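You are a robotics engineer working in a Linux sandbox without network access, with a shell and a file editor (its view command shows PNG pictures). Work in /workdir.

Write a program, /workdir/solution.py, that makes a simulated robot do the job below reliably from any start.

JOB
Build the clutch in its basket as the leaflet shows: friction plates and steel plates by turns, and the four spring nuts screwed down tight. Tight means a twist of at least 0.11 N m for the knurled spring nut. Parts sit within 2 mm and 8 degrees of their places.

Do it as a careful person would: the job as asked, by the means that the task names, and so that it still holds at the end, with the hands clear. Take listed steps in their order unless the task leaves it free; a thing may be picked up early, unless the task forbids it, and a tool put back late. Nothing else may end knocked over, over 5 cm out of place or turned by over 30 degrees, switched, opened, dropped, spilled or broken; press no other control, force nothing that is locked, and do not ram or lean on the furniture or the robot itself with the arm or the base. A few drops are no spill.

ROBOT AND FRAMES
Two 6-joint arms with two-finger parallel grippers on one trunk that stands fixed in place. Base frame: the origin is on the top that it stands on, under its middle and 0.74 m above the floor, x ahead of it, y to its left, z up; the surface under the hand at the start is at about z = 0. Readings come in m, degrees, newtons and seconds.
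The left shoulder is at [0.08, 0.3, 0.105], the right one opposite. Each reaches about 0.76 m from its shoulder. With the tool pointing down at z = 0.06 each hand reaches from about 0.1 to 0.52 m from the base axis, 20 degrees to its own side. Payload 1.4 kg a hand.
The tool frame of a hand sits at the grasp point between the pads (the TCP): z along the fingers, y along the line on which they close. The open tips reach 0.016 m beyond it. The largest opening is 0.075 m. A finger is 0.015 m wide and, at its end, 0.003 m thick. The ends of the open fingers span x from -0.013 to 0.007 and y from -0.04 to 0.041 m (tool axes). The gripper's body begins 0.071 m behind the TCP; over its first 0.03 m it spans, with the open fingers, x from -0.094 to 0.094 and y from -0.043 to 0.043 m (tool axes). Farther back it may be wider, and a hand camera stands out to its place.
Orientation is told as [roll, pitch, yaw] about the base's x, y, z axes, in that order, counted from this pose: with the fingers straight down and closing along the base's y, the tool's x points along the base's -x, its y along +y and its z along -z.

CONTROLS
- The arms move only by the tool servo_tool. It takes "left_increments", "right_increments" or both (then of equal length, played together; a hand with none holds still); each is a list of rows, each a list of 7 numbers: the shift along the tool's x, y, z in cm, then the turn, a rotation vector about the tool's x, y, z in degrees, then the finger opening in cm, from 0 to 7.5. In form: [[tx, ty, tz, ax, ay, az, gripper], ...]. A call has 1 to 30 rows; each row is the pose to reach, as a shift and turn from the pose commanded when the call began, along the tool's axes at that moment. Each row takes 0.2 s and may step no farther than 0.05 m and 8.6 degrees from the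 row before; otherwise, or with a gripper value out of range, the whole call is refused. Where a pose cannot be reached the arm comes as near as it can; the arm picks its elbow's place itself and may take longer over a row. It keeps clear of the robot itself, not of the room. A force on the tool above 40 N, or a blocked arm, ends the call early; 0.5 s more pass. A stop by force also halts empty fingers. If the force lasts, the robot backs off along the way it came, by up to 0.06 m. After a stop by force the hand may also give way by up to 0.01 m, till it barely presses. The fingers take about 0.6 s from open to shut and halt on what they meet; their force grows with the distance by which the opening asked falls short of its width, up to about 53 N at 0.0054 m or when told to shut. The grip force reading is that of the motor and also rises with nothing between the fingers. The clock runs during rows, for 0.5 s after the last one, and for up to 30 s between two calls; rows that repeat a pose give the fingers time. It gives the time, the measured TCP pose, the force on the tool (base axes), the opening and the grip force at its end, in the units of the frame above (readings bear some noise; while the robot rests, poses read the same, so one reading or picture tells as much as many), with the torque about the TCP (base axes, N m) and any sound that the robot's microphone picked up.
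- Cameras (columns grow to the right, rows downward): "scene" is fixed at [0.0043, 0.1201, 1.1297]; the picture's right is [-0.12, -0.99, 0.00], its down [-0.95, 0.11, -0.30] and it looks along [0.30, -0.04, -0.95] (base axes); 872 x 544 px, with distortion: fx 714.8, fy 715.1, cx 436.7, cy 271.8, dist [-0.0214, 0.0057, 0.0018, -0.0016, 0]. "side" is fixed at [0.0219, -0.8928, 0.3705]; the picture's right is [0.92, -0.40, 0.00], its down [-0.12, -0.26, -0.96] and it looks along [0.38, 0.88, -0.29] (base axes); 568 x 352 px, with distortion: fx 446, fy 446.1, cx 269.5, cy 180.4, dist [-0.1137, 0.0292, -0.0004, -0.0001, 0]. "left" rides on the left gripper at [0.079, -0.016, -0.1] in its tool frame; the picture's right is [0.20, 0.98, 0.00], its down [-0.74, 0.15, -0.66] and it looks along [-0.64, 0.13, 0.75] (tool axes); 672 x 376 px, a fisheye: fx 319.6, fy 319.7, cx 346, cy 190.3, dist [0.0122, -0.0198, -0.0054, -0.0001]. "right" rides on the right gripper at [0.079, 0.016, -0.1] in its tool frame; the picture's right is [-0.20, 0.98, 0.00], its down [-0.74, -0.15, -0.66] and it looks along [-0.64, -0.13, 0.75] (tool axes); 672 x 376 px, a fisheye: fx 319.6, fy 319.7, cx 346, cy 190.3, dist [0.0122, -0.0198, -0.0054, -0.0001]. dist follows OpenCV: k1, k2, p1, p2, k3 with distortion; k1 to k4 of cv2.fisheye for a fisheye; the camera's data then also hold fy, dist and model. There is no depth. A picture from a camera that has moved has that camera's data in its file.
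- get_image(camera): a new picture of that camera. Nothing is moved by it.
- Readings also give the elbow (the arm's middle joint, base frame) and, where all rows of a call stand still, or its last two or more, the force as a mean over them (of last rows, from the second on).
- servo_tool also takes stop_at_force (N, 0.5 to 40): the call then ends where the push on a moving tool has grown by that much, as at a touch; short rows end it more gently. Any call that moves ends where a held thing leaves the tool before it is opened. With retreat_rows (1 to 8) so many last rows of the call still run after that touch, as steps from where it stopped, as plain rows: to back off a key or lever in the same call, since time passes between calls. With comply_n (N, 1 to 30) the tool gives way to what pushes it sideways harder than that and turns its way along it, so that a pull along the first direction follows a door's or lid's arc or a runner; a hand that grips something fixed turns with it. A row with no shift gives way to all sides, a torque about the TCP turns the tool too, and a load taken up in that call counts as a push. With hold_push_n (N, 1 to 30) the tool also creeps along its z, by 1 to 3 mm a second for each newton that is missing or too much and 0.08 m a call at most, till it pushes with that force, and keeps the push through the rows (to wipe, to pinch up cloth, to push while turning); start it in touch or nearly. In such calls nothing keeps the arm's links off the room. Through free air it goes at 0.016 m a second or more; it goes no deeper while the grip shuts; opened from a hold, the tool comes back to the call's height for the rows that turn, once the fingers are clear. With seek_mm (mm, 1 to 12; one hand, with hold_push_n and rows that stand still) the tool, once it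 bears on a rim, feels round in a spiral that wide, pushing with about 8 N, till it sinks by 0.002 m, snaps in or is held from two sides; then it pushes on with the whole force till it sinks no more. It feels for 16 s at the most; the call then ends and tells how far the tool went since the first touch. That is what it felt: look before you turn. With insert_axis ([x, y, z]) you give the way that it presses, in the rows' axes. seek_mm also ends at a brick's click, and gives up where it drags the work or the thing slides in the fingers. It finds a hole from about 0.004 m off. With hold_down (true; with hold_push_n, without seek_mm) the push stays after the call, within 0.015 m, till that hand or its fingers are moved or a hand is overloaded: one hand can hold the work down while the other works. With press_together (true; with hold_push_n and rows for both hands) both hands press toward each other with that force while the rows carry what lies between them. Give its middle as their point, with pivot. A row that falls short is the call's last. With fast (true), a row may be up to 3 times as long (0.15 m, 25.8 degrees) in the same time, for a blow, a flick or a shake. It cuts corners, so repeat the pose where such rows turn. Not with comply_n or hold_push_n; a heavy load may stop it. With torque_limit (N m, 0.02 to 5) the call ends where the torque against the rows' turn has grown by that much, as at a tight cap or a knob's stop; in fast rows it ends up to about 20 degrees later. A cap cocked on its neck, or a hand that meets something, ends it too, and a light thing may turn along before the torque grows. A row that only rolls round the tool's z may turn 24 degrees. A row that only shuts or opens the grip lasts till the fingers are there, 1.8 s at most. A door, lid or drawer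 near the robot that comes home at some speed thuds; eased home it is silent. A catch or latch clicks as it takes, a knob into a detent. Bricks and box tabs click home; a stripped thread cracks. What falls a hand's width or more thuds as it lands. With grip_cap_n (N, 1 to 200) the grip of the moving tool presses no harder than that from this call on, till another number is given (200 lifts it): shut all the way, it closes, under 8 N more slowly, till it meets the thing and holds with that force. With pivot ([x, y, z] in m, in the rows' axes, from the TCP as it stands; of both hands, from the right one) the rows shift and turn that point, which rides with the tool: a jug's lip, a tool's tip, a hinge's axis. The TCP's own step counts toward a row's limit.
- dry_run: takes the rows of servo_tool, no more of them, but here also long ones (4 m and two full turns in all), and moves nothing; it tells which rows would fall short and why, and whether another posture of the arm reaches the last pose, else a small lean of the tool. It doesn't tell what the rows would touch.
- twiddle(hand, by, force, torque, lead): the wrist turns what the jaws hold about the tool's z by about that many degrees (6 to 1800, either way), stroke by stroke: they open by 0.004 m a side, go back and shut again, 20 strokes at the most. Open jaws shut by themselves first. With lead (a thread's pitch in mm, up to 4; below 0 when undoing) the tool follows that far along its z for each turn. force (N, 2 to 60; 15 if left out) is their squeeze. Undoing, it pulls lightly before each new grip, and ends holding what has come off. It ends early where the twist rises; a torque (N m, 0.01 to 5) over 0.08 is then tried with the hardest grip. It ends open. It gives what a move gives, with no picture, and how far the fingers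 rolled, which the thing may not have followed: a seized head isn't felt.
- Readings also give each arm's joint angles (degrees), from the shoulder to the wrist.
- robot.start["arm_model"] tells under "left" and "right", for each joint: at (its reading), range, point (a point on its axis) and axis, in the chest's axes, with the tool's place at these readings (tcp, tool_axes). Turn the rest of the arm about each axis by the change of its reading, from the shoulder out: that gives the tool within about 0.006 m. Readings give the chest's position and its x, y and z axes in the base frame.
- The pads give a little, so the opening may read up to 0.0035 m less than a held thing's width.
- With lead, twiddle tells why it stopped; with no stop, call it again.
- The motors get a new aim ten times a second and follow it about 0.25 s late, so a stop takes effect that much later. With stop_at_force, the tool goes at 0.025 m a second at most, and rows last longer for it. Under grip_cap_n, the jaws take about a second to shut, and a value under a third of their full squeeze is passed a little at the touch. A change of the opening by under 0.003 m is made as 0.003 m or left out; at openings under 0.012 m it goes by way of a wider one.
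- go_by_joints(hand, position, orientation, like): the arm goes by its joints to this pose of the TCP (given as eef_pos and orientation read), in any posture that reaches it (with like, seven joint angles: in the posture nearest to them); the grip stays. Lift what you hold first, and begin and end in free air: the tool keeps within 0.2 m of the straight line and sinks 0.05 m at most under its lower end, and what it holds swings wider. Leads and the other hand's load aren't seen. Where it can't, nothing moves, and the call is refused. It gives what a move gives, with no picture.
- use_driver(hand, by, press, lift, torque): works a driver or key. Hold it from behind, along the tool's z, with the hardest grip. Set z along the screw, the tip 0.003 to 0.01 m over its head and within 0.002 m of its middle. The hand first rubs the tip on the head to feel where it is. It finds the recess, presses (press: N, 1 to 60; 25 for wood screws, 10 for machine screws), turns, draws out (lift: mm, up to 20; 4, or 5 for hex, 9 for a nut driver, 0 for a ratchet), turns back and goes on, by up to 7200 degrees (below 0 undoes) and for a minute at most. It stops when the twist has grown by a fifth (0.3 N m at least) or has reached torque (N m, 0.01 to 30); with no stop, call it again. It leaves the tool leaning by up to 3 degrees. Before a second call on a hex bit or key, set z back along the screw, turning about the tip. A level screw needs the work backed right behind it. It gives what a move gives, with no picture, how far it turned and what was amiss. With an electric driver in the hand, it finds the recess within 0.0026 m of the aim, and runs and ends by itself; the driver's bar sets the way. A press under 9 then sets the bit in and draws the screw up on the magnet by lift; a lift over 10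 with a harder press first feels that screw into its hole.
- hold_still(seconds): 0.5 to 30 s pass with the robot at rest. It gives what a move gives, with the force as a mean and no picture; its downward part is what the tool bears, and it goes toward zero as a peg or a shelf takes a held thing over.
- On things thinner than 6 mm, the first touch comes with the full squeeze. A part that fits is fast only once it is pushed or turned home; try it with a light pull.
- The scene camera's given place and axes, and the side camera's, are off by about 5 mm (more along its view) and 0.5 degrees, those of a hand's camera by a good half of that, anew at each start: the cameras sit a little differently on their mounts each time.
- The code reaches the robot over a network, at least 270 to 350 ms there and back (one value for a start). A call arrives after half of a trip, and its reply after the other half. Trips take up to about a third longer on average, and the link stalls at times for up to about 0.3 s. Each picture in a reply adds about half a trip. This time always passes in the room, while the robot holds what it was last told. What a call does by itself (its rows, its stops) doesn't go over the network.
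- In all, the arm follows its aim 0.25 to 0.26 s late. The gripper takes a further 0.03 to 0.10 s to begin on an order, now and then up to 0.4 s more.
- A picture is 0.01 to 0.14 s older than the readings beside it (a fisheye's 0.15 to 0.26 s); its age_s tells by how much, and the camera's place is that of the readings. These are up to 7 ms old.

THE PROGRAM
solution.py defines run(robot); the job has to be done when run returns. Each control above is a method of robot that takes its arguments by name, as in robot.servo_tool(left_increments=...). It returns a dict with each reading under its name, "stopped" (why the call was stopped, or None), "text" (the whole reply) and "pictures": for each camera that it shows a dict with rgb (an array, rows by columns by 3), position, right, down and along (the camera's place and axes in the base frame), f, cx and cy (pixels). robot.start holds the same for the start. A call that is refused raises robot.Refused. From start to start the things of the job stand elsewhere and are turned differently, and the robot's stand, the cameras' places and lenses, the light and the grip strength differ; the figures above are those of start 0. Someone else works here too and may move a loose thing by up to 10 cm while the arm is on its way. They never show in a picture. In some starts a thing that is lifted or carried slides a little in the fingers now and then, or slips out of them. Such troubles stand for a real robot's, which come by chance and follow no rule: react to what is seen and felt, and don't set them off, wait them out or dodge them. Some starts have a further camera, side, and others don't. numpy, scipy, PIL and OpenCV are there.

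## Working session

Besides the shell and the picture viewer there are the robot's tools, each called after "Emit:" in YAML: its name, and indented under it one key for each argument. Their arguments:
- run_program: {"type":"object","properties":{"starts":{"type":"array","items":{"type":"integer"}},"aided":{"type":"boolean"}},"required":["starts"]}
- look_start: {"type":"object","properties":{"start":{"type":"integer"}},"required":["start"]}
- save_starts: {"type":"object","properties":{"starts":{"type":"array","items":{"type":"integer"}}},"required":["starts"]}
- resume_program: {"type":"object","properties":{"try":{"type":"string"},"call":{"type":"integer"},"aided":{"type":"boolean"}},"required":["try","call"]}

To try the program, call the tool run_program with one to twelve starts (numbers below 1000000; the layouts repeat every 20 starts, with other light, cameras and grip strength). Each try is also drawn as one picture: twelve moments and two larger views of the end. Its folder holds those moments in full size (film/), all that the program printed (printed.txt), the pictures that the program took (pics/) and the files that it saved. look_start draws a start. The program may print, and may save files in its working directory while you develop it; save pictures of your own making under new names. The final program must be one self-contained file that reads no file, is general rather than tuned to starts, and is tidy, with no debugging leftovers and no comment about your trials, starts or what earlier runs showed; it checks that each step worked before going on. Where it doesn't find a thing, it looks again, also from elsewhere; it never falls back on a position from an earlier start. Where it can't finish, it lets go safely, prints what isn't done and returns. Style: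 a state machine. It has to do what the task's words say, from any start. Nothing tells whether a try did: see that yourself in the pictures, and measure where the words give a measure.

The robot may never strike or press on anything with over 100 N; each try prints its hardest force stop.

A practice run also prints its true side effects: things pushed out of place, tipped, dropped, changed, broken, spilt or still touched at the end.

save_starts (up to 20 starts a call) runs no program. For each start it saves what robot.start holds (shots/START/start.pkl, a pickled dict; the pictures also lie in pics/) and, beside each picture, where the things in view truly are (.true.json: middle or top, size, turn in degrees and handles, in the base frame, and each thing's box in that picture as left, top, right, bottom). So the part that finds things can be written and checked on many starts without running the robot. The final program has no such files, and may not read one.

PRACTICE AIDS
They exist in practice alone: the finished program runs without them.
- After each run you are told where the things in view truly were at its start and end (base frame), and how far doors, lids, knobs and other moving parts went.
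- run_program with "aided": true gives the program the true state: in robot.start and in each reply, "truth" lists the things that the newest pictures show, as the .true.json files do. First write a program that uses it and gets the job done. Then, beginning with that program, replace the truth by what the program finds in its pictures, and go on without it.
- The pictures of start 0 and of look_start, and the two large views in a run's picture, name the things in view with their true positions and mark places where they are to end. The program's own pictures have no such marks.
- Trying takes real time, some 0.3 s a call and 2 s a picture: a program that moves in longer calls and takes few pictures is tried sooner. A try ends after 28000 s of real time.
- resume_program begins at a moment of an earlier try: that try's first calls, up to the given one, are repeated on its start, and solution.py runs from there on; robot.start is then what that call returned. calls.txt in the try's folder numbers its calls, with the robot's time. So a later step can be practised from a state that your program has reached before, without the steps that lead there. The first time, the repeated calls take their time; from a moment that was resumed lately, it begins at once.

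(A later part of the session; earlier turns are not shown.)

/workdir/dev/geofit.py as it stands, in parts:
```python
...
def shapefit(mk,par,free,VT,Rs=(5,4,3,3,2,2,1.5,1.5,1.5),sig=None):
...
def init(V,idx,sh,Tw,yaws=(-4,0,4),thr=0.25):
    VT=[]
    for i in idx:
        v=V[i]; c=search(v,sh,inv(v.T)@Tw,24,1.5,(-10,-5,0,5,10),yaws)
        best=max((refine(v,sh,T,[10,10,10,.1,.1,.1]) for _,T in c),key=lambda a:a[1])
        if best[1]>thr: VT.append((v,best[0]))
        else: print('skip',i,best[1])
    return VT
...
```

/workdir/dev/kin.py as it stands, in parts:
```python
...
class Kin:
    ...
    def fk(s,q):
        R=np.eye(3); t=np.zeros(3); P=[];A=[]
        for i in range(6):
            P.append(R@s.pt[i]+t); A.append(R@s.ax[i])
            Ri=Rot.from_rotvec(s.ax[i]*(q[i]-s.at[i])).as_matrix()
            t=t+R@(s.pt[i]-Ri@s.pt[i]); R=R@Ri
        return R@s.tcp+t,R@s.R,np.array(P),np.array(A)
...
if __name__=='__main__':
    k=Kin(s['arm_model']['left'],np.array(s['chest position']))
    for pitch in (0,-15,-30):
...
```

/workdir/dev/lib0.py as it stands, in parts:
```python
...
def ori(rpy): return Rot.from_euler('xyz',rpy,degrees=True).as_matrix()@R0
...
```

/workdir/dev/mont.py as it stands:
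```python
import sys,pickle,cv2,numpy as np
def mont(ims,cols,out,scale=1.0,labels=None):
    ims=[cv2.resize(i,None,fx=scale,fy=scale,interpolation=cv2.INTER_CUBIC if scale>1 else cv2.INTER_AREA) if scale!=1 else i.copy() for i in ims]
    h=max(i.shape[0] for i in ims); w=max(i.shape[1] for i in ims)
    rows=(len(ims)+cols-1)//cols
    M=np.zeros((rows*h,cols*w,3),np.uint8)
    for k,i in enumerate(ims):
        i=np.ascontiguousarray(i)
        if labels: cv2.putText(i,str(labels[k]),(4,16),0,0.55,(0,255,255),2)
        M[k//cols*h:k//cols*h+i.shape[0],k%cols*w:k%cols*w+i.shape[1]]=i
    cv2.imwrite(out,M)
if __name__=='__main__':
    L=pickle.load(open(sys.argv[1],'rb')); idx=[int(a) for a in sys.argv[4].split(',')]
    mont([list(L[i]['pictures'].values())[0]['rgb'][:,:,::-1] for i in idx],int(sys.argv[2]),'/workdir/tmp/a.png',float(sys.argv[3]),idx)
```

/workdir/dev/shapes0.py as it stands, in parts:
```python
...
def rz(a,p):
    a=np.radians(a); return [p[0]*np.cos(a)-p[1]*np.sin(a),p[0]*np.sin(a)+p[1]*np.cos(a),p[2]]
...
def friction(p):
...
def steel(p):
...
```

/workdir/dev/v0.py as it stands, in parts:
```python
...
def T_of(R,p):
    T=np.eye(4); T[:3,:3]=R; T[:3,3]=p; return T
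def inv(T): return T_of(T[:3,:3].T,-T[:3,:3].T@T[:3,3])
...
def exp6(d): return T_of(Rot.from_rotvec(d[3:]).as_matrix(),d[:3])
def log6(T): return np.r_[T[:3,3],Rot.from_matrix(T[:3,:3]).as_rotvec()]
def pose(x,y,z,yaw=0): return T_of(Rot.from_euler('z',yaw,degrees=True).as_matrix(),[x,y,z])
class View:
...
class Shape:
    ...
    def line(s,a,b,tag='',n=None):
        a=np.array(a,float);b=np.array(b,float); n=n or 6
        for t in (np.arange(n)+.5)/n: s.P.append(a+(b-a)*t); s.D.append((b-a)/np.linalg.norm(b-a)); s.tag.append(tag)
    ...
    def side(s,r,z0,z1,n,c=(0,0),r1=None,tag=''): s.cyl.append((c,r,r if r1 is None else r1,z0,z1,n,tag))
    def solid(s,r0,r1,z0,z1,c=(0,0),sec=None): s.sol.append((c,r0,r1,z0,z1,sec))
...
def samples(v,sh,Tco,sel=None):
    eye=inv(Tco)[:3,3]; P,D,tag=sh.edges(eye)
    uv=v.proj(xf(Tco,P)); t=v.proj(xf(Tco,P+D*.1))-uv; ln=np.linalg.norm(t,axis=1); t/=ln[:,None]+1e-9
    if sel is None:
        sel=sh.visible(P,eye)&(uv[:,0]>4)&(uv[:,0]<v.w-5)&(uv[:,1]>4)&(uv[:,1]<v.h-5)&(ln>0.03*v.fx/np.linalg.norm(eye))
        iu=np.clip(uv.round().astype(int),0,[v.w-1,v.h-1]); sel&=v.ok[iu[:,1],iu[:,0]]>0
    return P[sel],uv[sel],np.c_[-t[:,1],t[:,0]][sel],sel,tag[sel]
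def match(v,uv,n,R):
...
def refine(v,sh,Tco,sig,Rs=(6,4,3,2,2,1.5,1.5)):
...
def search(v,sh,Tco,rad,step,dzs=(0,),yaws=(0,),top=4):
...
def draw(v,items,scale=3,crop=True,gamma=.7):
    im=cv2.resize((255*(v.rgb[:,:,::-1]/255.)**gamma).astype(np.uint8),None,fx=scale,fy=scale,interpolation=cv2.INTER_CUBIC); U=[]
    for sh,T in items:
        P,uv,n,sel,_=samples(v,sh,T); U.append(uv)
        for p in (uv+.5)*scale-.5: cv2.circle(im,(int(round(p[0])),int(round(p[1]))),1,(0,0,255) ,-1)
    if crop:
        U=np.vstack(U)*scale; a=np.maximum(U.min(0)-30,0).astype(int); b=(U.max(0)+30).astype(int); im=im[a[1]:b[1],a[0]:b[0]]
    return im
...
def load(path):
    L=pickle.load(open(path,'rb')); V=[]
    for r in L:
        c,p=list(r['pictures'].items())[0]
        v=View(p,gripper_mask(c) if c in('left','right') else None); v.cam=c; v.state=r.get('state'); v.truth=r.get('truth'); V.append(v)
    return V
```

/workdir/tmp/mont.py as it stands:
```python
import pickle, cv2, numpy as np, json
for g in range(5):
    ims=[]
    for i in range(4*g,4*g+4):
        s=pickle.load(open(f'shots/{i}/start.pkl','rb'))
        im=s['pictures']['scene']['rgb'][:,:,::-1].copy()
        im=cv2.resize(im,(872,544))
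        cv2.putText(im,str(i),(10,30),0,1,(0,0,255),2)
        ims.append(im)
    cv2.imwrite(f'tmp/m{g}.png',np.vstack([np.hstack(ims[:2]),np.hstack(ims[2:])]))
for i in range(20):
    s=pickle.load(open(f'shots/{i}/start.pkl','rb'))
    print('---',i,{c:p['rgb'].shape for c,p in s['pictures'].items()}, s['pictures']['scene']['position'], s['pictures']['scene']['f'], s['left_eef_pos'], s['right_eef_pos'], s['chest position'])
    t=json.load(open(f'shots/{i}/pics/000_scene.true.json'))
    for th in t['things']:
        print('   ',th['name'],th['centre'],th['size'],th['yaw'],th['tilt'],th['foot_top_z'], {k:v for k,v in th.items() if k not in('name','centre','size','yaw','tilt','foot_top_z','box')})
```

View /workdir/tmp/a.png

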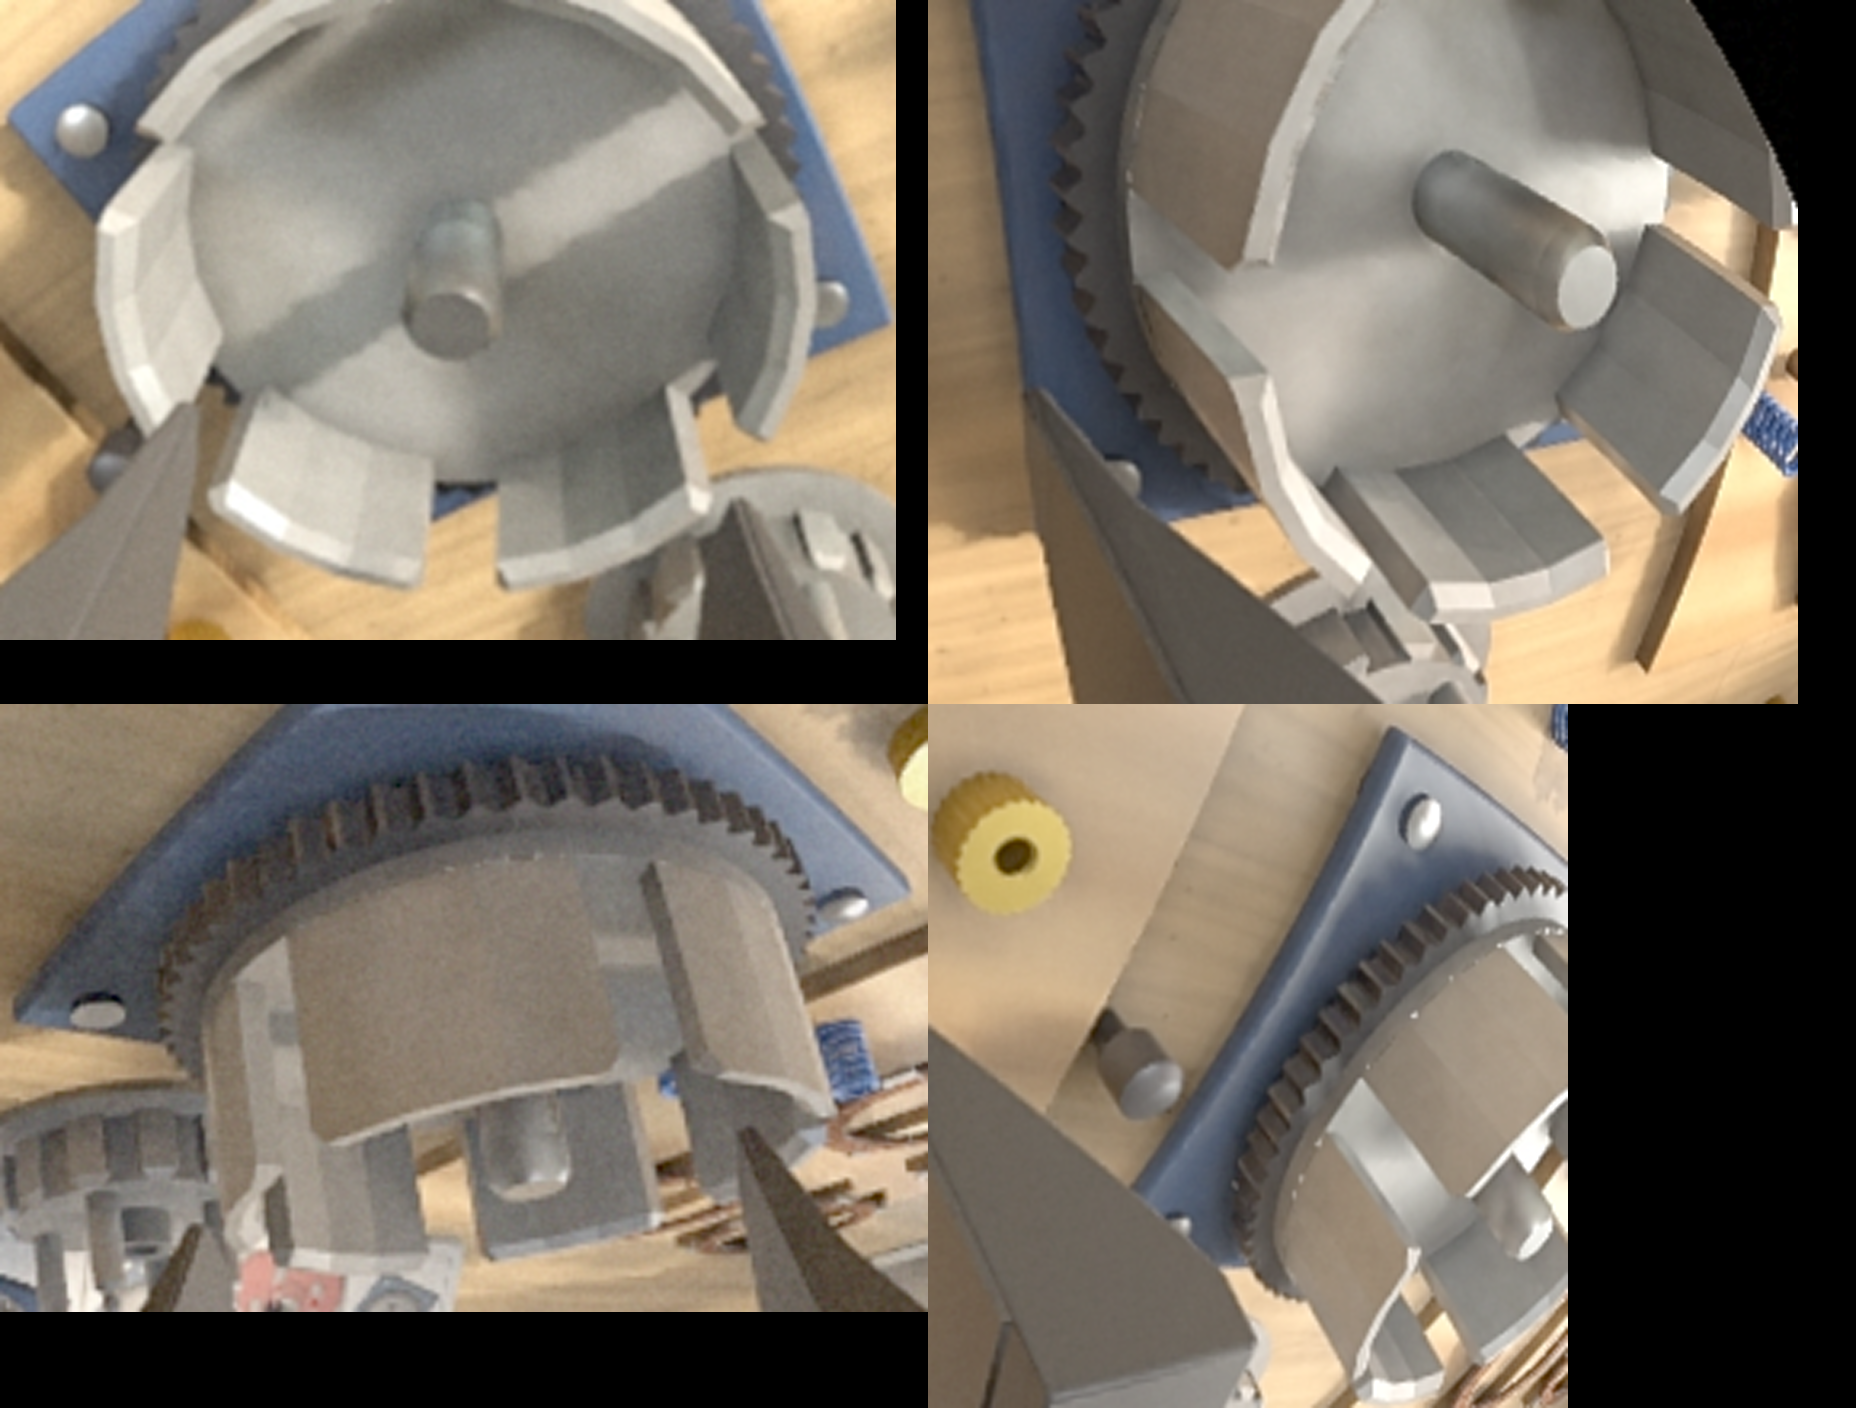

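```bash
cd /workdir/dev; cat > geo2.py <<'E'
from geofit import *
def basket(p):
    s=Shape()
    for a in range(0,360,90):
        s.line(rz(a,(75,-75,p['bz'])),rz(a,(75,75,p['bz'])),'base',24); 
        s.arc(p['br'],p['bt'],10,rz(a,(p['bolt'],p['bolt'],0))[:2],tag='bolt')
    s.arc(p['fr'],p['fz'],60,tag='fr')
    for k in range(6):
        a=60*k
        for r,z,w,tg in ((p['ro'],p['top'],p['sw2'],'ro'),(p['rt'],p['top'],p['sw2'],'rt'),(p['ri'],p['ch'],p['sw'],'ri'),(p['ri'],p['floor'],p['sw'],'floor')):
            h=np.degrees(np.arcsin(w/r)); h0=np.degrees(np.arcsin(p['sw']/r)); A=[a+h,a+h0+(60-2*h0)/3,a+60-h0-(60-2*h0)/3,a+60-h]
            for j in range(3): s.line(rz(A[j],(r,0,z)),rz(A[j+1],(r,0,z)),tg,4)
        for sg in (1,-1):
            for r,w,tg in ((p['ro'],p['swo'],'sloto'),(p['ri'],p['sw'],'sloti')):
                x=np.sqrt(r*r-w**2); s.line(rz(a,(x,sg*w,p['floor']+2)),rz(a,(x,sg*w,p['ch']-2)),tg,8)
    s.side(p['sr'],p['floor'],p['sc'],10,tag='shaft'); s.arc(p['str'],p['st'],16,tag='st'); s.side(p['sr'],p['sc'],p['st'],3,r1=p['str'],tag='cone'); s.arc(p['sr'],p['floor'],16,tag='sf')
    s.solid(0,p['ro'],0,p['floor']); s.solid(0,68,14,24); s.solid(p['ri']+.4,p['ro']-.4,0,p['ch'],sec=(6,0,p['sw']+.3,False)); s.solid(p['rt'],p['ro']-.4,0,p['top'],sec=(6,0,p['sw2'],False))
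    s.solid(0,p['sr'],0,p['sc']); s.solid(0,p['str'],0,p['st'])
    return s
if __name__=='__main__':
    V=load('/workdir/runs/005_start5/log.pkl'); U=load('/workdir/runs/003_start0/log.pkl')
    par=dict(bz=10,ro=62,ri=55.5,top=70,ch=66,rt=59,floor=30,sw=7.5,swo=7.8,sw2=9.5,sr=8.5,st=70,str=6.3,sc=64,bolt=62,br=5,bt=12,fr=62,fz=24)
    for rep in range(2):
        sh=basket(par); VT=init(V,[0,1,2,3,4,5,6,7,8,29,30,31,32,33],sh,pose(310,60,0,-90))+init(U,[5,6,7,8,20,19],sh,pose(310,60,0,-90))
        par,Ts=shapefit(basket,par,[k for k in par if k!='top'],VT,Rs=(4,3,2,2,1.5,1.5,1.5))
    sh=basket(par)
    for (v,_),T in zip(VT,Ts):
        Tw=pose(310,60,0,-90); E=Tw@inv(T)@inv(v.T)
        print(round(refine(v,sh,T,[10,10,10,.1,.1,.1],(1.5,))[1],2),(Tw@inv(T))[:3,3]-v.T[:3,3],np.degrees(log6(E)[3:]))
    mont([draw(VT[j][0],[(sh,Ts[j])],2.4) for j in (5,13,-2)],3,'/workdir/tmp/a.png')
E
time python3 geo2.py
```

```text
{'bz': 8.7, 'ro': 61.36, 'ri': 55.15, 'top': 70.0, 'ch': 66.89, 'rt': 58.23, 'floor': 31.82, 'sw': 7.42, 'swo': 7.4, 'sw2': 9.21, 'sr': 8.5, 'st': 69.0, 'str': 6.53, 'sc': 65.86, 'bolt': 60.22, 'br': 5.97, 'bt': 12.72, 'fr': 61.23, 'fz': 26.75}
   {'ro': 0.69, 'fr': 0.8, 'bolt': 0.73, 'ri': 0.71, 'base': 0.63, 'rt': 0.68, 'floor': 0.52, 'sloto': 0.69, 'shaft': 0.71, 'sloti': 0.68, 'sf': 0.61, 'st': 0.58, 'cone': 0.54}
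{'bz': 8.33, 'ro': 61.13, 'ri': 54.94, 'top': 70.0, 'ch': 66.89, 'rt': 58.0, 'floor': 31.94, 'sw': 7.39, 'swo': 7.37, 'sw2': 9.12, 'sr': 8.47, 'st': 68.99, 'str': 6.5, 'sc': 65.89, 'bolt': 60.0, 'br': 5.94, 'bt': 12.86, 'fr': 61.06, 'fz': 27.12}
   {'ro': 0.7, 'fr': 0.77, 'bolt': 0.75, 'ri': 0.71, 'base': 0.65, 'rt': 0.68, 'floor': 0.52, 'sloto': 0.7, 'shaft': 0.7, 'sloti': 0.68, 'sf': 0.61, 'st': 0.58, 'cone': 0.55}
0.67 [9.1  8.63 5.73] [1.11 3.   0.7 ]
0.71 [6.42 7.43 5.08] [1.24 3.01 0.36]
0.73 [4.88 6.54 0.74] [1.34 3.29 0.31]
0.68 [10.21  8.43  1.4 ] [1.16 3.36 0.73]
0.73 [ 9.25  6.93 -4.36] [1.58 3.54 0.68]
0.64 [ 5.29 11.31  2.59] [ 1.33  3.06 -0.36]
0.61 [ 4.05 12.79  0.13] [ 1.71  2.96 -0.8 ]
0.68 [2.36 9.92 1.6 ] [ 1.43  3.07 -0.3 ]
0.62 [ 8.82  9.54 -0.87] [ 1.65  3.44 -0.15]
0.69 [ 4.39 -8.62  2.19] [-1.45  2.75 -1.07]
0.7 [  6.04 -11.34  -3.89] [-1.65  2.99 -0.81]
0.66 [ 3.29 -5.15  0.06] [-1.48  2.72 -0.53]
0.66 [  2.86 -10.43  -1.75] [-1.54  2.63 -0.35]
0.48 [ -0.04 -13.51  -8.92] [-0.14  1.13  0.41]
0.66 [-7.87 -1.56 -6.17] [-3.07 -2.94 -0.95]
0.66 [-7.94 -2.04 -5.9 ] [-2.84 -2.97 -0.91]
0.7 [-11.84  -1.53  -0.93] [-2.29 -3.36 -1.17]
0.67 [-8.21 -5.89 -4.93] [-3.24 -1.93 -0.9 ]
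0.73 [-0.4   3.13 -0.06] [ 2.17 -1.12 -2.07]
0.79 [-3.49  4.47 -2.39] [ 2.44 -0.87 -2.37]
real	0m35.993s
user	0m37.346s
sys	0m0.591s
```

View /workdir/tmp/a.png

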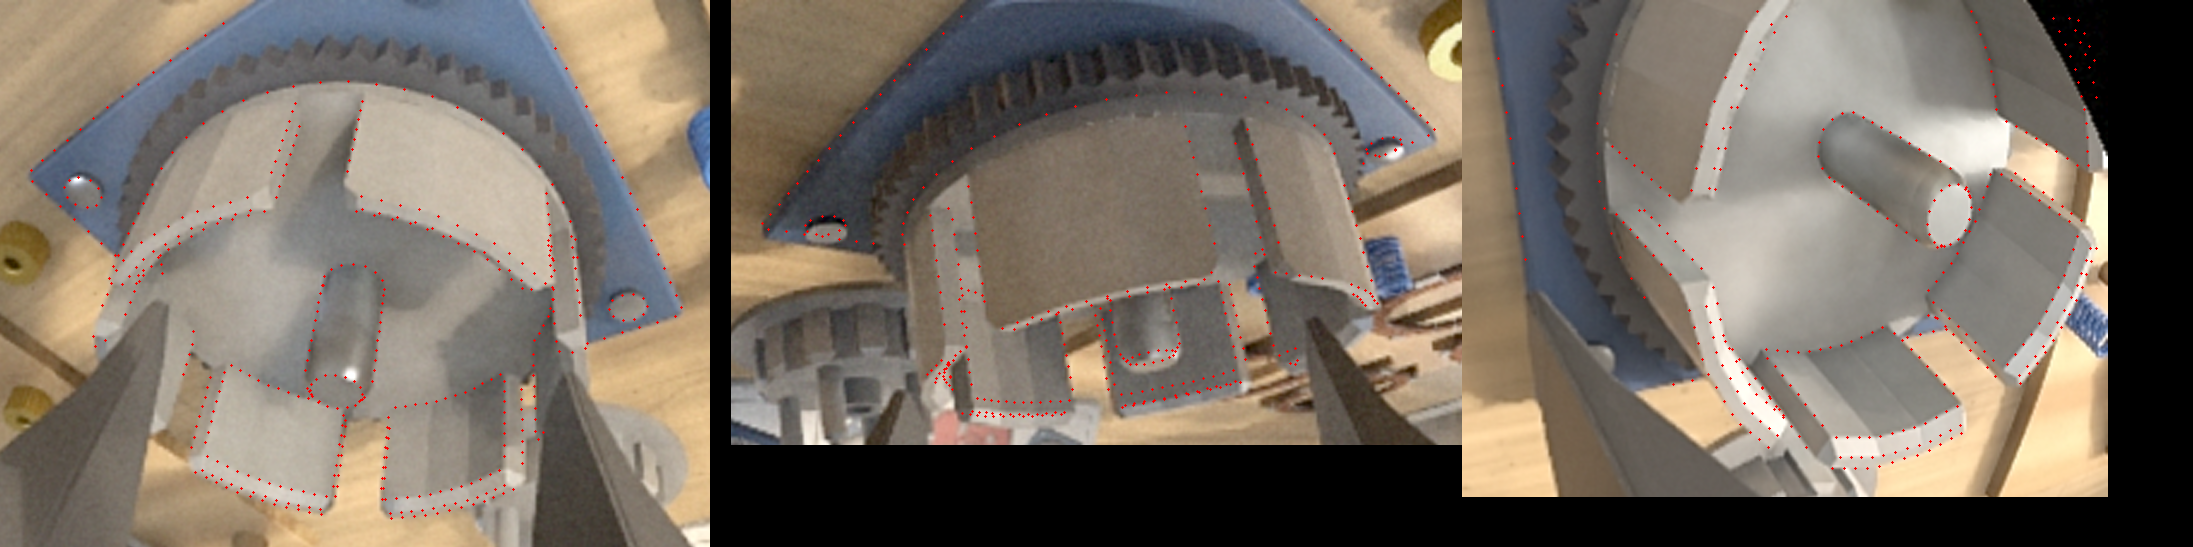

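```bash
cd /workdir/dev; cat > obs1.py <<'E'
from geo2 import *
import sys
P=pickle.load(open('par.pkl','rb'))
bp={'bz': 8.5, 'ro': 61.1, 'ri': 54.95, 'top': 70.0, 'ch': 66.9, 'rt': 58.0, 'floor': 32, 'sw': 7.4, 'swo': 7.4, 'sw2': 9.1, 'sr': 8.5, 'st': 69, 'str': 6.5, 'sc': 66, 'bolt': 60.0, 'br': 5.95, 'bt': 12.9, 'fr': 61.05, 'fz': 27.1}
SH={'clutch basket':(basket(bp),0),'clutch hub':(hub(P['hub']),0),'friction plate':(friction(P['friction']),17),'steel plate':(steel(P['steel']),17)}
def observe(path):
    V=load(path); things=[t for t in V[0].truth if t['name'] in SH]; obs=[]; corr={}
    for i,v in enumerate(V):
        if v.cam not in('left','right') or v.state is None: continue
        if v.state[v.cam+'_gripper_width']<0.07: continue
        for k,t in enumerate(things):
            sh,z=SH[t['name']]; Tw=pose(t['centre'][0]*1000,t['centre'][1]*1000,z,t['yaw']); T0=inv(v.T)@Tw
            if np.linalg.norm(T0[:3,3])>300 or T0[2,3]<60: continue
            if len(samples(v,sh,T0)[0])<0.4*len(sh.P): continue
            c=search(v,sh,T0,27,1.5,(-10,-3,3,10),(-3,0,3),top=3)
            if not c: continue
            b=max((refine(v,sh,T,[10,10,10,.1,.1,.1]) for _,T in c),key=lambda a:a[1])
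            b2=refine(v,sh,b[0],[10,10,10,.1,.1,.1])
            if b2[1]>0.58: obs.append(dict(i=i,k=k,cam=v.cam,T=b2[0],H=b2[2],sc=b2[1],Tc=v.T,q=np.array(v.state[v.cam+'_joint angles'])[[0,1,3,4,5,6]],Tw=Tw,name=t['name']))
    return obs
if __name__=='__main__':
    for r in sys.argv[1:]:
        o=observe(f'/workdir/runs/{r}/log.pkl'); pickle.dump(o,open(f'obs_{r}.pkl','wb')); print(r,len(o))
E
(time python3 obs1.py 005_start5) & python3 obs1.py 003_start0 004_start5; wait
cat > cal1.py <<'E'
from v0 import *
from kin import Kin
from scipy.optimize import least_squares
np.set_printoptions(suppress=True,linewidth=200,precision=2)
def calib(obs,start,side,mode,show=False):
    st=pickle.load(open(f'/workdir/shots/{start}/start.pkl','rb')); K=Kin(st['arm_model'][side],np.array(st['chest position']))
    obs=[o for o in obs if o['cam']==side]; ks=sorted({o['k'] for o in obs})
    for o in obs:
        p,R,P,A=K.fk(np.radians(o['q'])); o['P']=P*1000;o['A']=A
        com=[(P[1]+P[2])/2,(P[2]+P[3])/2,P[4],(P[5]+p)/2]; ms=[1.5,1.0,.5,.9]; first=[1,2,3,5]
        o['tau']=np.array([sum(m*np.cross(c-P[j],[0,0,-9.8])@A[j] for c,m,f in zip(com,ms,first) if f>=j) for j in range(6)])
        w,U=np.linalg.eigh(o['H']); o['S']=(U*np.sqrt(w)).T
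    def res(x,raw=False):
        out=[]
        for o in obs:
            dq=x[:6].copy(); q=np.radians(o['q'])
            if 'g' in mode: dq+=x[12:18]*o['tau']
            if 's' in mode: dq+=x[18:24]*(q-K.at)
            T=np.eye(4)
            if 'b' in mode: T=T_of(np.eye(3),o['P'][0])@exp6(x[24:30])@T_of(np.eye(3),-o['P'][0])
            for j in range(6):
                R=Rot.from_rotvec(o['A'][j]*dq[j]).as_matrix(); T=T@T_of(R,o['P'][j]-R@o['P'][j])
            Tc=T@o['Tc']@exp6(x[6:12]); d=x[30+3*ks.index(o['k']):][:3]
            Tw=o['Tw']@pose(d[0],d[1],0,d[2]); e=log6(inv(o['T'])@inv(Tc)@Tw)
            out.append(np.r_[Tw[:3,:3]@e[:3],np.degrees(Tw[:3,:3]@e[3:])] if raw else np.r_[e[:3]/.4,e[3:]/.004])
        if raw: return np.array(out)
        return np.r_[np.concatenate(out),x/np.r_[[.05]*6,[3]*3,[.006]*3,[.02]*6,[.05]*6,[3]*3,[.01]*3,[.3,.3,.3]*len(ks)]]
    r=least_squares(res,np.zeros(30+3*len(ks)),loss='soft_l1',x_scale='jac'); x=r.x; e=res(x,True)
    print(start,side,mode,len(obs),'med',np.median(np.abs(e),0),'dq',np.degrees(x[:6]),'mount',x[6:9],np.degrees(x[9:12]))
    for m,a in (('g',12),('s',18)):
        if m in mode: print('     ',m,np.degrees(x[a:a+6]))
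    if 'b' in mode: print('      b',x[24:27],np.degrees(x[27:30]))
    if show:
        for o,a in zip(obs,e): print(o['i'],o['name'][:8],o['q'],a)
if __name__=='__main__':
  for r,s in (('005_start5',5),('003_start0',0)):
    obs=pickle.load(open(f'obs_{r}.pkl','rb'))
    for side in('left','right'):
        for mode in('','g','gs','gb'): calib(obs,s,side,mode)
E
python3 cal1.py
```

```text
003_start0 0
004_start5 24
005_start5 73
5 left  45 med [0.38 0.64 0.85 0.36 0.21 0.16] dq [-0.78  0.26  1.14  1.81 -1.9  -0.2 ] mount [ 2.82  3.61 -5.18] [-0.33  0.04 -0.03]
5 left g 45 med [0.25 0.55 0.75 0.31 0.2  0.16] dq [-0.8  -0.23 -1.07  2.68 -1.85 -0.16] mount [ 2.96  0.92 -1.78] [-0.34 -0.02 -0.09]
      g [ 0.    0.04  0.31  0.25 -0.31  2.  ]
5 left gs 45 med [0.3  0.44 1.04 0.34 0.3  0.25] dq [-0.72 -0.33 -1.44  1.99 -1.75 -0.3 ] mount [ 3.04  3.91 -4.03] [-0.29 -0.08 -0.18]
      g [ 0.    0.19  0.22  0.02 -0.5  -0.63]
      s [-1.64 -2.83 -0.41 -0.06  2.17 -0.04]
5 left gb 45 med [0.23 0.33 0.26 0.1  0.14 0.15] dq [-0.53  0.22  0.45  3.03 -2.09 -0.19] mount [ 3.05  1.32 -2.32] [-0.42 -0.02 -0.09]
      g [ 0.    0.05 -0.03  0.57 -0.1   2.03]
      b [14.63  1.89 -2.93] [ 0.19 -0.89  0.02]
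5 right  28 med [0.5  0.43 0.83 0.32 0.31 0.13] dq [-1.47  0.52  0.64  1.45 -2.07  0.58] mount [-0.39  0.7  -5.37] [-0.32  0.02  0.11]
5 right g 28 med [0.28 0.4  0.49 0.39 0.37 0.13] dq [-1.24 -0.69 -1.92  2.26 -2.08  0.54] mount [-0.31 -1.91 -1.41] [ 0.08 -0.06  0.03]
      g [0.   0.09 0.42 0.3  0.95 2.21]
5 right gs 28 med [0.39 0.4  0.75 0.33 0.24 0.16] dq [-1.08 -3.89 -1.06  2.03 -1.98  0.62] mount [-0.21 -0.32 -1.95] [-0.03  0.04  0.07]
      g [-0.    0.52  0.19  0.17 -1.62 -0.24]
      s [ -0.76  -4.06  -0.13   0.28 -13.46  -0.1 ]
5 right gb 28 med [0.25 0.39 0.16 0.11 0.21 0.13] dq [-0.67  0.31 -0.54  2.35 -2.1   0.63] mount [-0.21 -2.33 -0.83] [-0.28  0.04  0.05]
      g [ 0.    0.06  0.19  0.34 -0.11  0.88]
      b [11.22 -1.39 -0.34] [ 0.09 -1.13 -0.03]
real	0m27.821s
user	0m26.797s
sys	0m0.808s
Traceback (most recent call last):
  File "/workdir/dev/cal1.py", line 39, in <module>
    for mode in('','g','gs','gb'): calib(obs,s,side,mode)
                                   ~~~~~^^^^^^^^^^^^^^^^^
  File "/workdir/dev/cal1.py", line 28, in calib
    r=least_squares(res,np.zeros(30+3*len(ks)),loss='soft_l1',x_scale='jac'); x=r.x; e=res(x,True)
  File "/workdir/dev/cal1.py", line 27, in res
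    return np.r_[np.concatenate(out),x/np.r_[[.05]*6,[3]*3,[.006]*3,[.02]*6,[.05]*6,[3]*3,[.01]*3,[.3,.3,.3]*len(ks)]]
                 ~~~~~~~~~~~~~~^^^^^
ValueError: need at least one array to concatenate
```

```bash
cd /workdir/dev; cat > fing0.py <<'E'
from v0 import *
from lib0 import ori
from mont import mont
np.set_printoptions(suppress=True,linewidth=200,precision=4)
U=load('/workdir/runs/003_start0/log.pkl')
def mount(v): 
    Tt=T_of(ori(v.state[v.cam+'_orientation']),np.array(v.state[v.cam+'_eef_pos'])*1000); return inv(Tt)@v.T
import glob
for side in('left','right'):
    M=[]
    for i in range(20):
        s=pickle.load(open(f'/workdir/shots/{i}/start.pkl','rb')); v=View(s['pictures'][side]); v.cam=side; v.state=s; M.append(mount(v))
    M=np.array(M); print(side,M.mean(0)[:3],M.std(0)[:3].max(0))
L=pickle.load(open('/workdir/runs/003_start0/log.pkl','rb'))
ims=[]
for i in (12,14,15):
    im=L[i]['pictures']['left']['rgb'][:,:,::-1]; im=(255*(im/255.)**.55).astype(np.uint8)
    ims.append(im[105:325,110:550])
s=pickle.load(open(f'/workdir/shots/1/start.pkl','rb'));im=s['pictures']['right']['rgb'][:,:,::-1]; im=(255*(im/255.)**.55).astype(np.uint8); ims.append(im[105:325,140:580])
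mont(ims,2,'/workdir/tmp/a.png',2)
E
python3 fing0.py
```

```text
left [[   0.2029   -0.7382   -0.6434   78.6215]
 [   0.9792    0.1533    0.1329  -16.4969]
 [   0.0005   -0.657     0.7539 -101.0687]] [0.001  0.0008 0.001  0.7094]
right [[ -0.2031  -0.7382  -0.6432  78.9099]
 [  0.9792  -0.1529  -0.1337  16.4349]
 [  0.0004  -0.657    0.7539 -99.5535]] [0.0008 0.0009 0.0008 0.6431]
```

View /workdir/tmp/a.png

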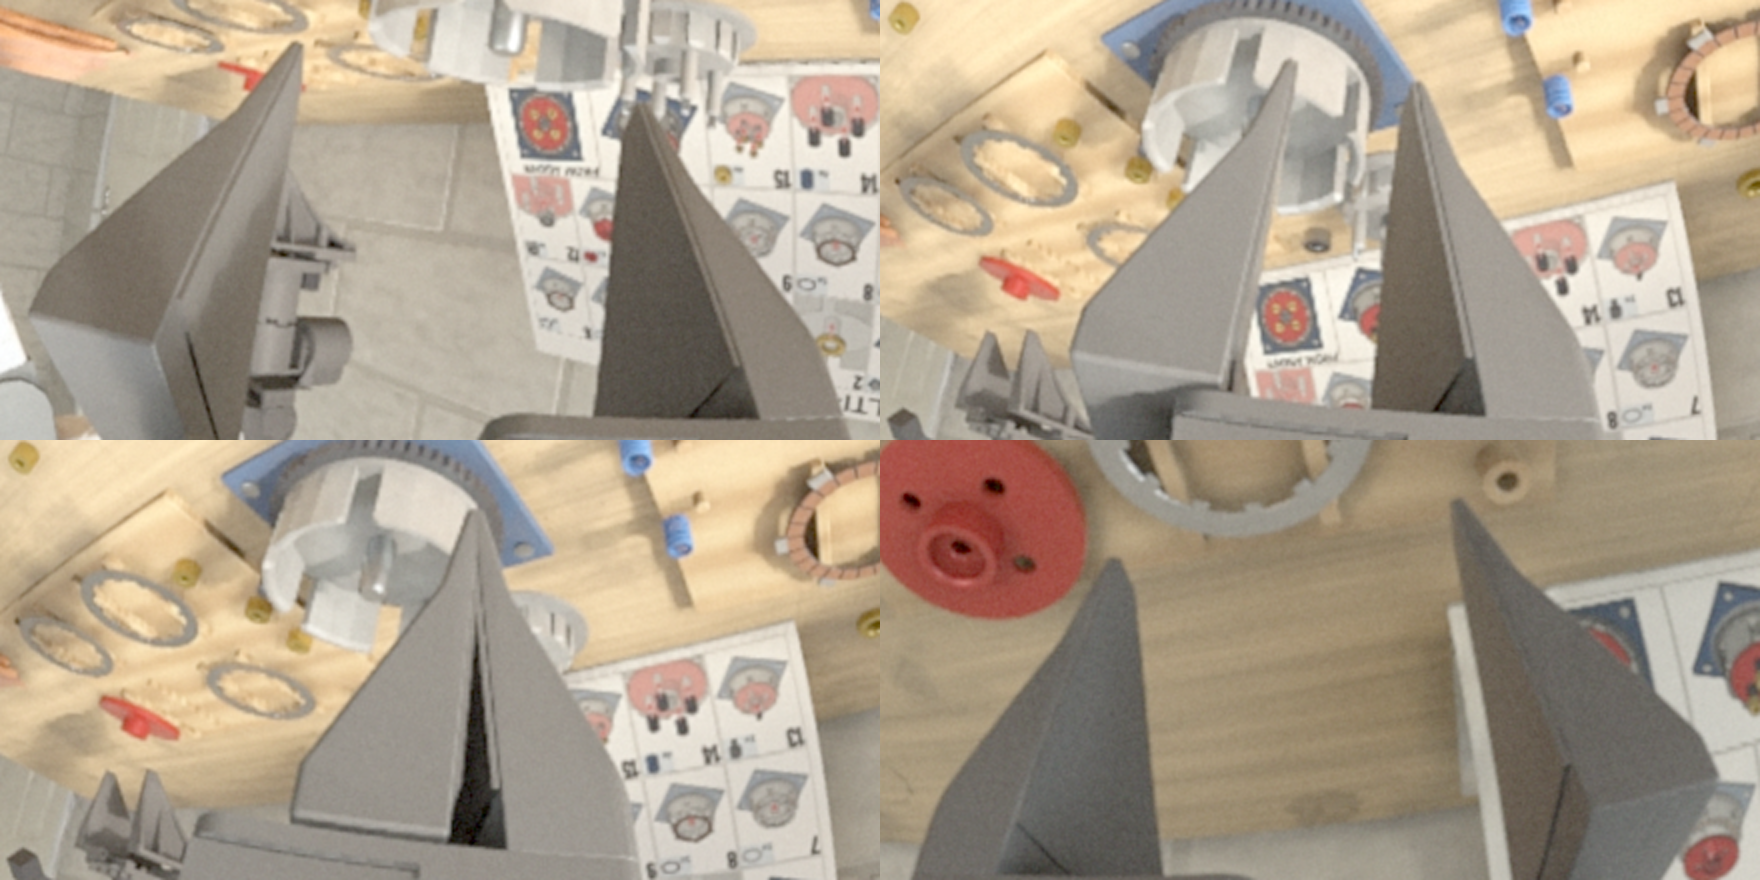

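```bash
cd /workdir/dev; cat > fing1.py <<'E'
from geofit import *
from lib0 import ori
def mount(v): 
    Tt=T_of(ori(v.state[v.cam+'_orientation']),np.array(v.state[v.cam+'_eef_pos'])*1000); return inv(Tt)@v.T
ZO=[14,8,2,-4,-14,-30,-48]; ZF=[14,4,-10,-28]
def fingers(p,w):
    s=Shape()
    for sg in(1,-1):
        O=[(p['x0']+p['xs']*(14-z)/60,sg*(w/2+p[f't{i}']),z) for i,z in enumerate(ZO)]
        for i in range(len(O)-1): s.line(O[i],O[i+1],'o',6)
        F=[(p[f'f{i}'],sg*(w/2+p['ft']+p['fs']*(14-z)/40),z) for i,z in enumerate(ZF)]
        if w>20 and (sg*p['side']>0 or w>45):
            for i in range(len(F)-1): s.line(F[i],F[i+1],'f',8)
        s.line((p['xt'],sg*(w/2+.3),p['zt']),(p['xt'],sg*(w/2+2.2),p['zt']),'tip',3)
    s.visible=lambda P,eye: np.ones(len(P),bool)
    return s
views=[]
for side in('left','right'):
    for i in range(20):
        s=pickle.load(open(f'/workdir/shots/{i}/start.pkl','rb')); v=View(s['pictures'][side]); v.cam=side; v.state=s; v.key=(side,i); views.append(v)
for r,st,idx in(('003_start0',0,[12,13,14,15,16,18]),('005_start5',5,[0,52,54,56,58,40,47])):
    L=load(f'/workdir/runs/{r}/log.pkl')
    for i in idx: v=L[i]; v.ok[:]=1; v.key=(v.cam,st); views.append(v)
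for v in views: v.wd=v.state[v.cam+'_gripper_width']*1000
for v in views[40:]: print(v.key,v.wd,mount(v)[:3,3])
par=dict(x0=4,xs=6,t0=2.6,t1=3.6,t2=4.8,t3=6.5,t4=11,t5=18,t6=26,f0=-4,f1=-10,f2=-19,f3=-33,ft=0,fs=0,xt=0,zt=16)
keys=sorted({v.key for v in views}); M={}
for k in keys:
    sg=1 if k[0]=='left' else -1
    M[k]=T_of(Rot.from_matrix([[.203*sg,-.7382,-.6433],[.9792,.1531*sg,.1333*sg],[0,-.657,.7539]]).as_matrix(),[78.8,-16.45*sg,-100.3])
M0=dict(M)
mk=lambda p,v: fingers({**p,'side':1 if v.cam=='left' else -1},v.wd)
free=[k for k in par if k not in('xt',)]; m=len(free); N=m+6*len(keys); par0=dict(par)
for R in (16,12,10,8,6,5,4,3,3,2,2,1.5,1.5):
    rows=[]
    for v in views:
        T=inv(M[v.key]); sh=mk(par,v); P,uv,n,sel,tag=samples(v,sh,T); off,s=match(v,uv,n,R); J=np.zeros((len(P),N)); i=keys.index(v.key)
        J[:,m+6*i:m+6*i+6]=jac(v,T,P,n)
        for j,k in enumerate(free): J[:,j]=((samples(v,mk({**par,k:par[k]+.02},v),T,sel)[1]-uv)*n).sum(1)/.02
        rows.append((J,off,s,tag))
    J,off,s,tag=[np.concatenate(a) for a in zip(*rows)]
    W=np.r_[np.full(m,.02),np.tile(.3/np.array([2,2,2,.005,.005,.005])**2,len(keys))]; d=np.zeros(N)
    e0=np.r_[[par[k]-par0[k] for k in free],np.concatenate([log6(M0[k]@inv(M[k])) for k in keys])]
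    for it in range(5):
        r=off-J@d; w=s/(1+(r/(.3*R))**2); d=np.linalg.solve((J.T*w)@J+np.diag(W),(J.T*w)@off-W*e0)
    for j,k in enumerate(free): par[k]+=d[j]
    for i,k in enumerate(keys): M[k]=inv(inv(M[k])@exp6(d[m+6*i:m+6*i+6]))
print({k:round(float(x),2) for k,x in par.items()}); q=s*np.exp(-r*r/.8); print({str(t):round(float(q[tag==t].mean()),2) for t in set(tag)})
E=np.array([log6(M0[k]@inv(M[k])) for k in keys]); E[:,3:]*=57.3
print(E[:20].mean(0),E[:20].std(0),E[20:].mean(0),E[20:].std(0))
for k in [('left',0),('left',5),('right',0),('right',5)]:
    d=log6(inv(M0[k])@M[k]); print(k,d[:3],d[3:]*57.3)
mont([draw(v,[(mk(par,v),inv(M[v.key]))],2) for v in (views[3],views[25],views[42],views[43])],2,'/workdir/tmp/a.png')
E
time python3 fing1.py
```

```text
Traceback (most recent call last):
  File "/workdir/dev/fing1.py", line 24, in <module>
    for v in views: v.wd=v.state[v.cam+'_gripper_width']*1000
                         ~~~~~~~^^^^^^^^^^^^^^^^^^^^^^^^
TypeError: 'NoneType' object is not subscriptable

real	0m1.128s
user	0m0.729s
sys	0m0.586s
```

View /workdir/tmp/a.png

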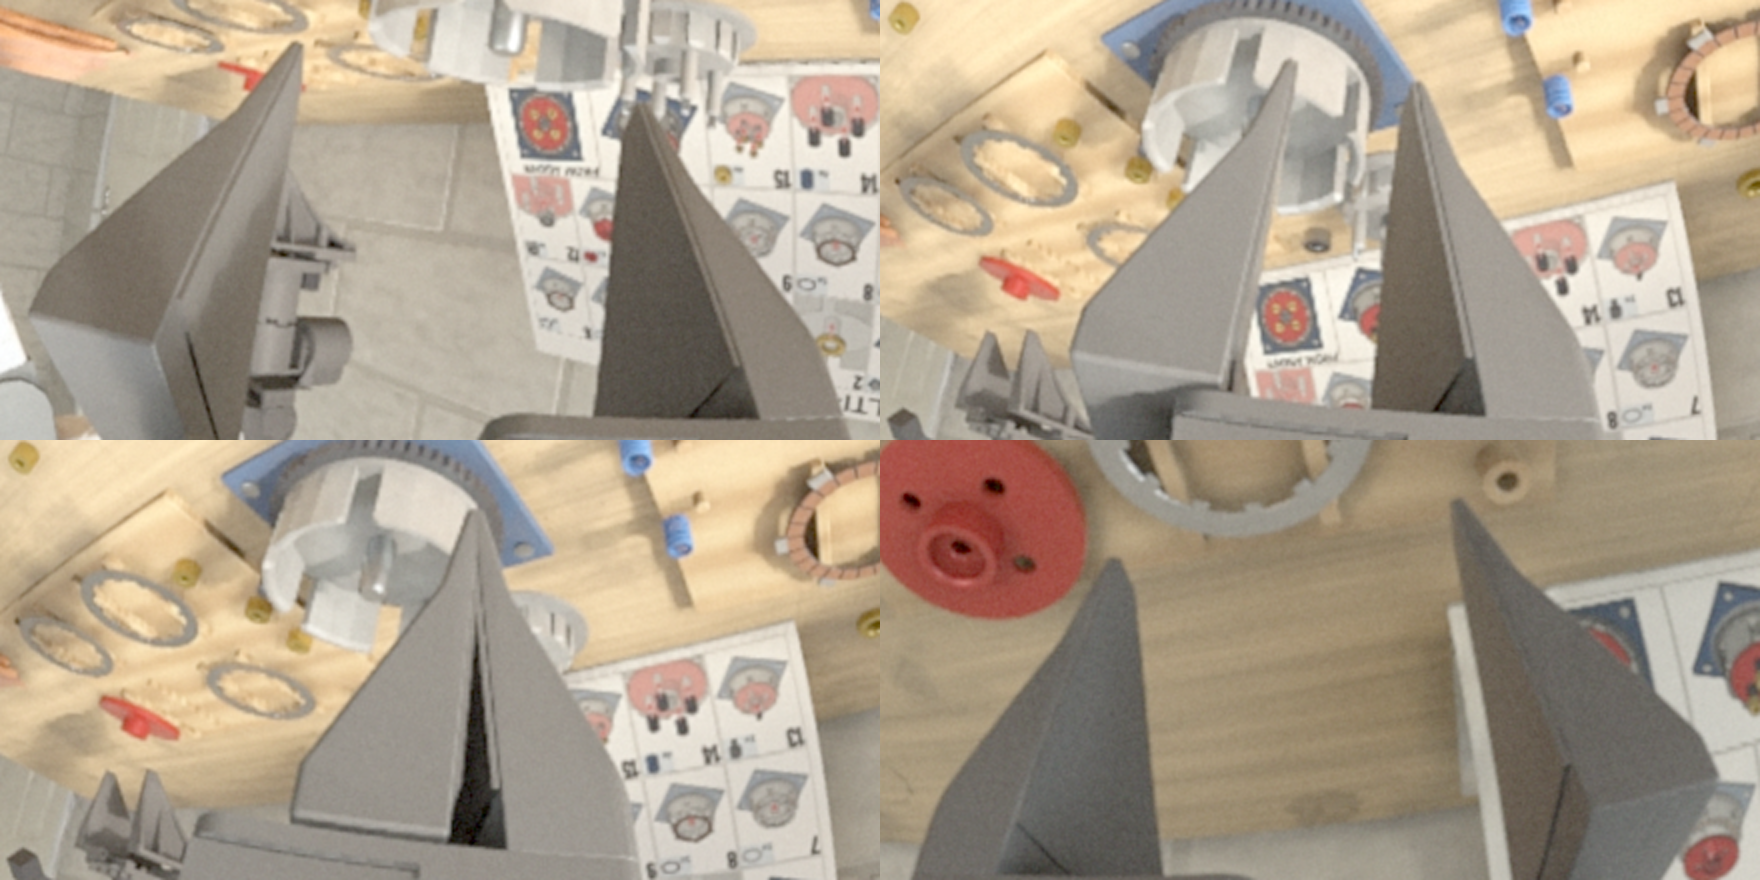

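```bash
cd /workdir/dev; python3 - <<'E'
s=open('fing1.py').read()
s=s.replace("for v in views: v.wd=v.state[v.cam+'_gripper_width']*1000\nfor v in views[40:]: print(v.key,v.wd,mount(v)[:3,3])","for v,w in zip(views[40:46],[75,50,25,0,75,75]): v.state={v.cam+'_gripper_width':w/1000}\nfor v in views: v.wd=v.state[v.cam+'_gripper_width']*1000\nfor v in views[46:]: print(v.key,v.wd,mount(v)[:3,3])")
open('fing1.py','w').write(s)
E
time python3 fing1.py
```

```text
('left', 5) 75.0 [  79.46  -16.34 -100.73]
('left', 5) 75.0 [  78.67  -15.69 -100.67]
('left', 5) 30.200000000000003 [  79.01  -15.89 -100.83]
('left', 5) 30.200000000000003 [  79.28  -16.92 -100.76]
('left', 5) 0.0 [  79.14  -16.21 -100.83]
('right', 5) 75.0 [ 78.25  15.74 -99.7 ]
('right', 5) 75.0 [ 78.16  15.88 -99.56]
{'x0': 6.36, 'xs': -0.27, 't0': 1.75, 't1': 3.12, 't2': 4.17, 't3': 5.24, 't4': 7.17, 't5': 13.97, 't6': 21.56, 'f0': -1.62, 'f1': -14.01, 'f2': -26.49, 'f3': -41.45, 'ft': -0.66, 'fs': 1.81, 'xt': 0.0, 'zt': 22.51}
{'f': 0.84, 'tip': 0.32, 'o': 0.79}
[ 0.3  -1.06  1.16  0.04 -0.01  0.04] [1.8  1.07 2.33 0.15 0.16 0.15] [-0.1  -0.74  1.16  0.06  0.01  0.04] [2.61 1.68 2.36 0.14 0.17 0.15]
('left', 0) [-0.45  2.44 -0.68] [-0.2   0.44 -0.26]
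('left', 5) [ 2.65  3.08 -2.67] [-0.36  0.01 -0.1 ]
('right', 0) [0.82 3.79 1.8 ] [-0.23 -0.03  0.23]
('right', 5) [-0.79 -0.02 -2.27] [-0.2   0.11  0.01]
real	0m12.823s
user	0m14.625s
sys	0m0.448s
```

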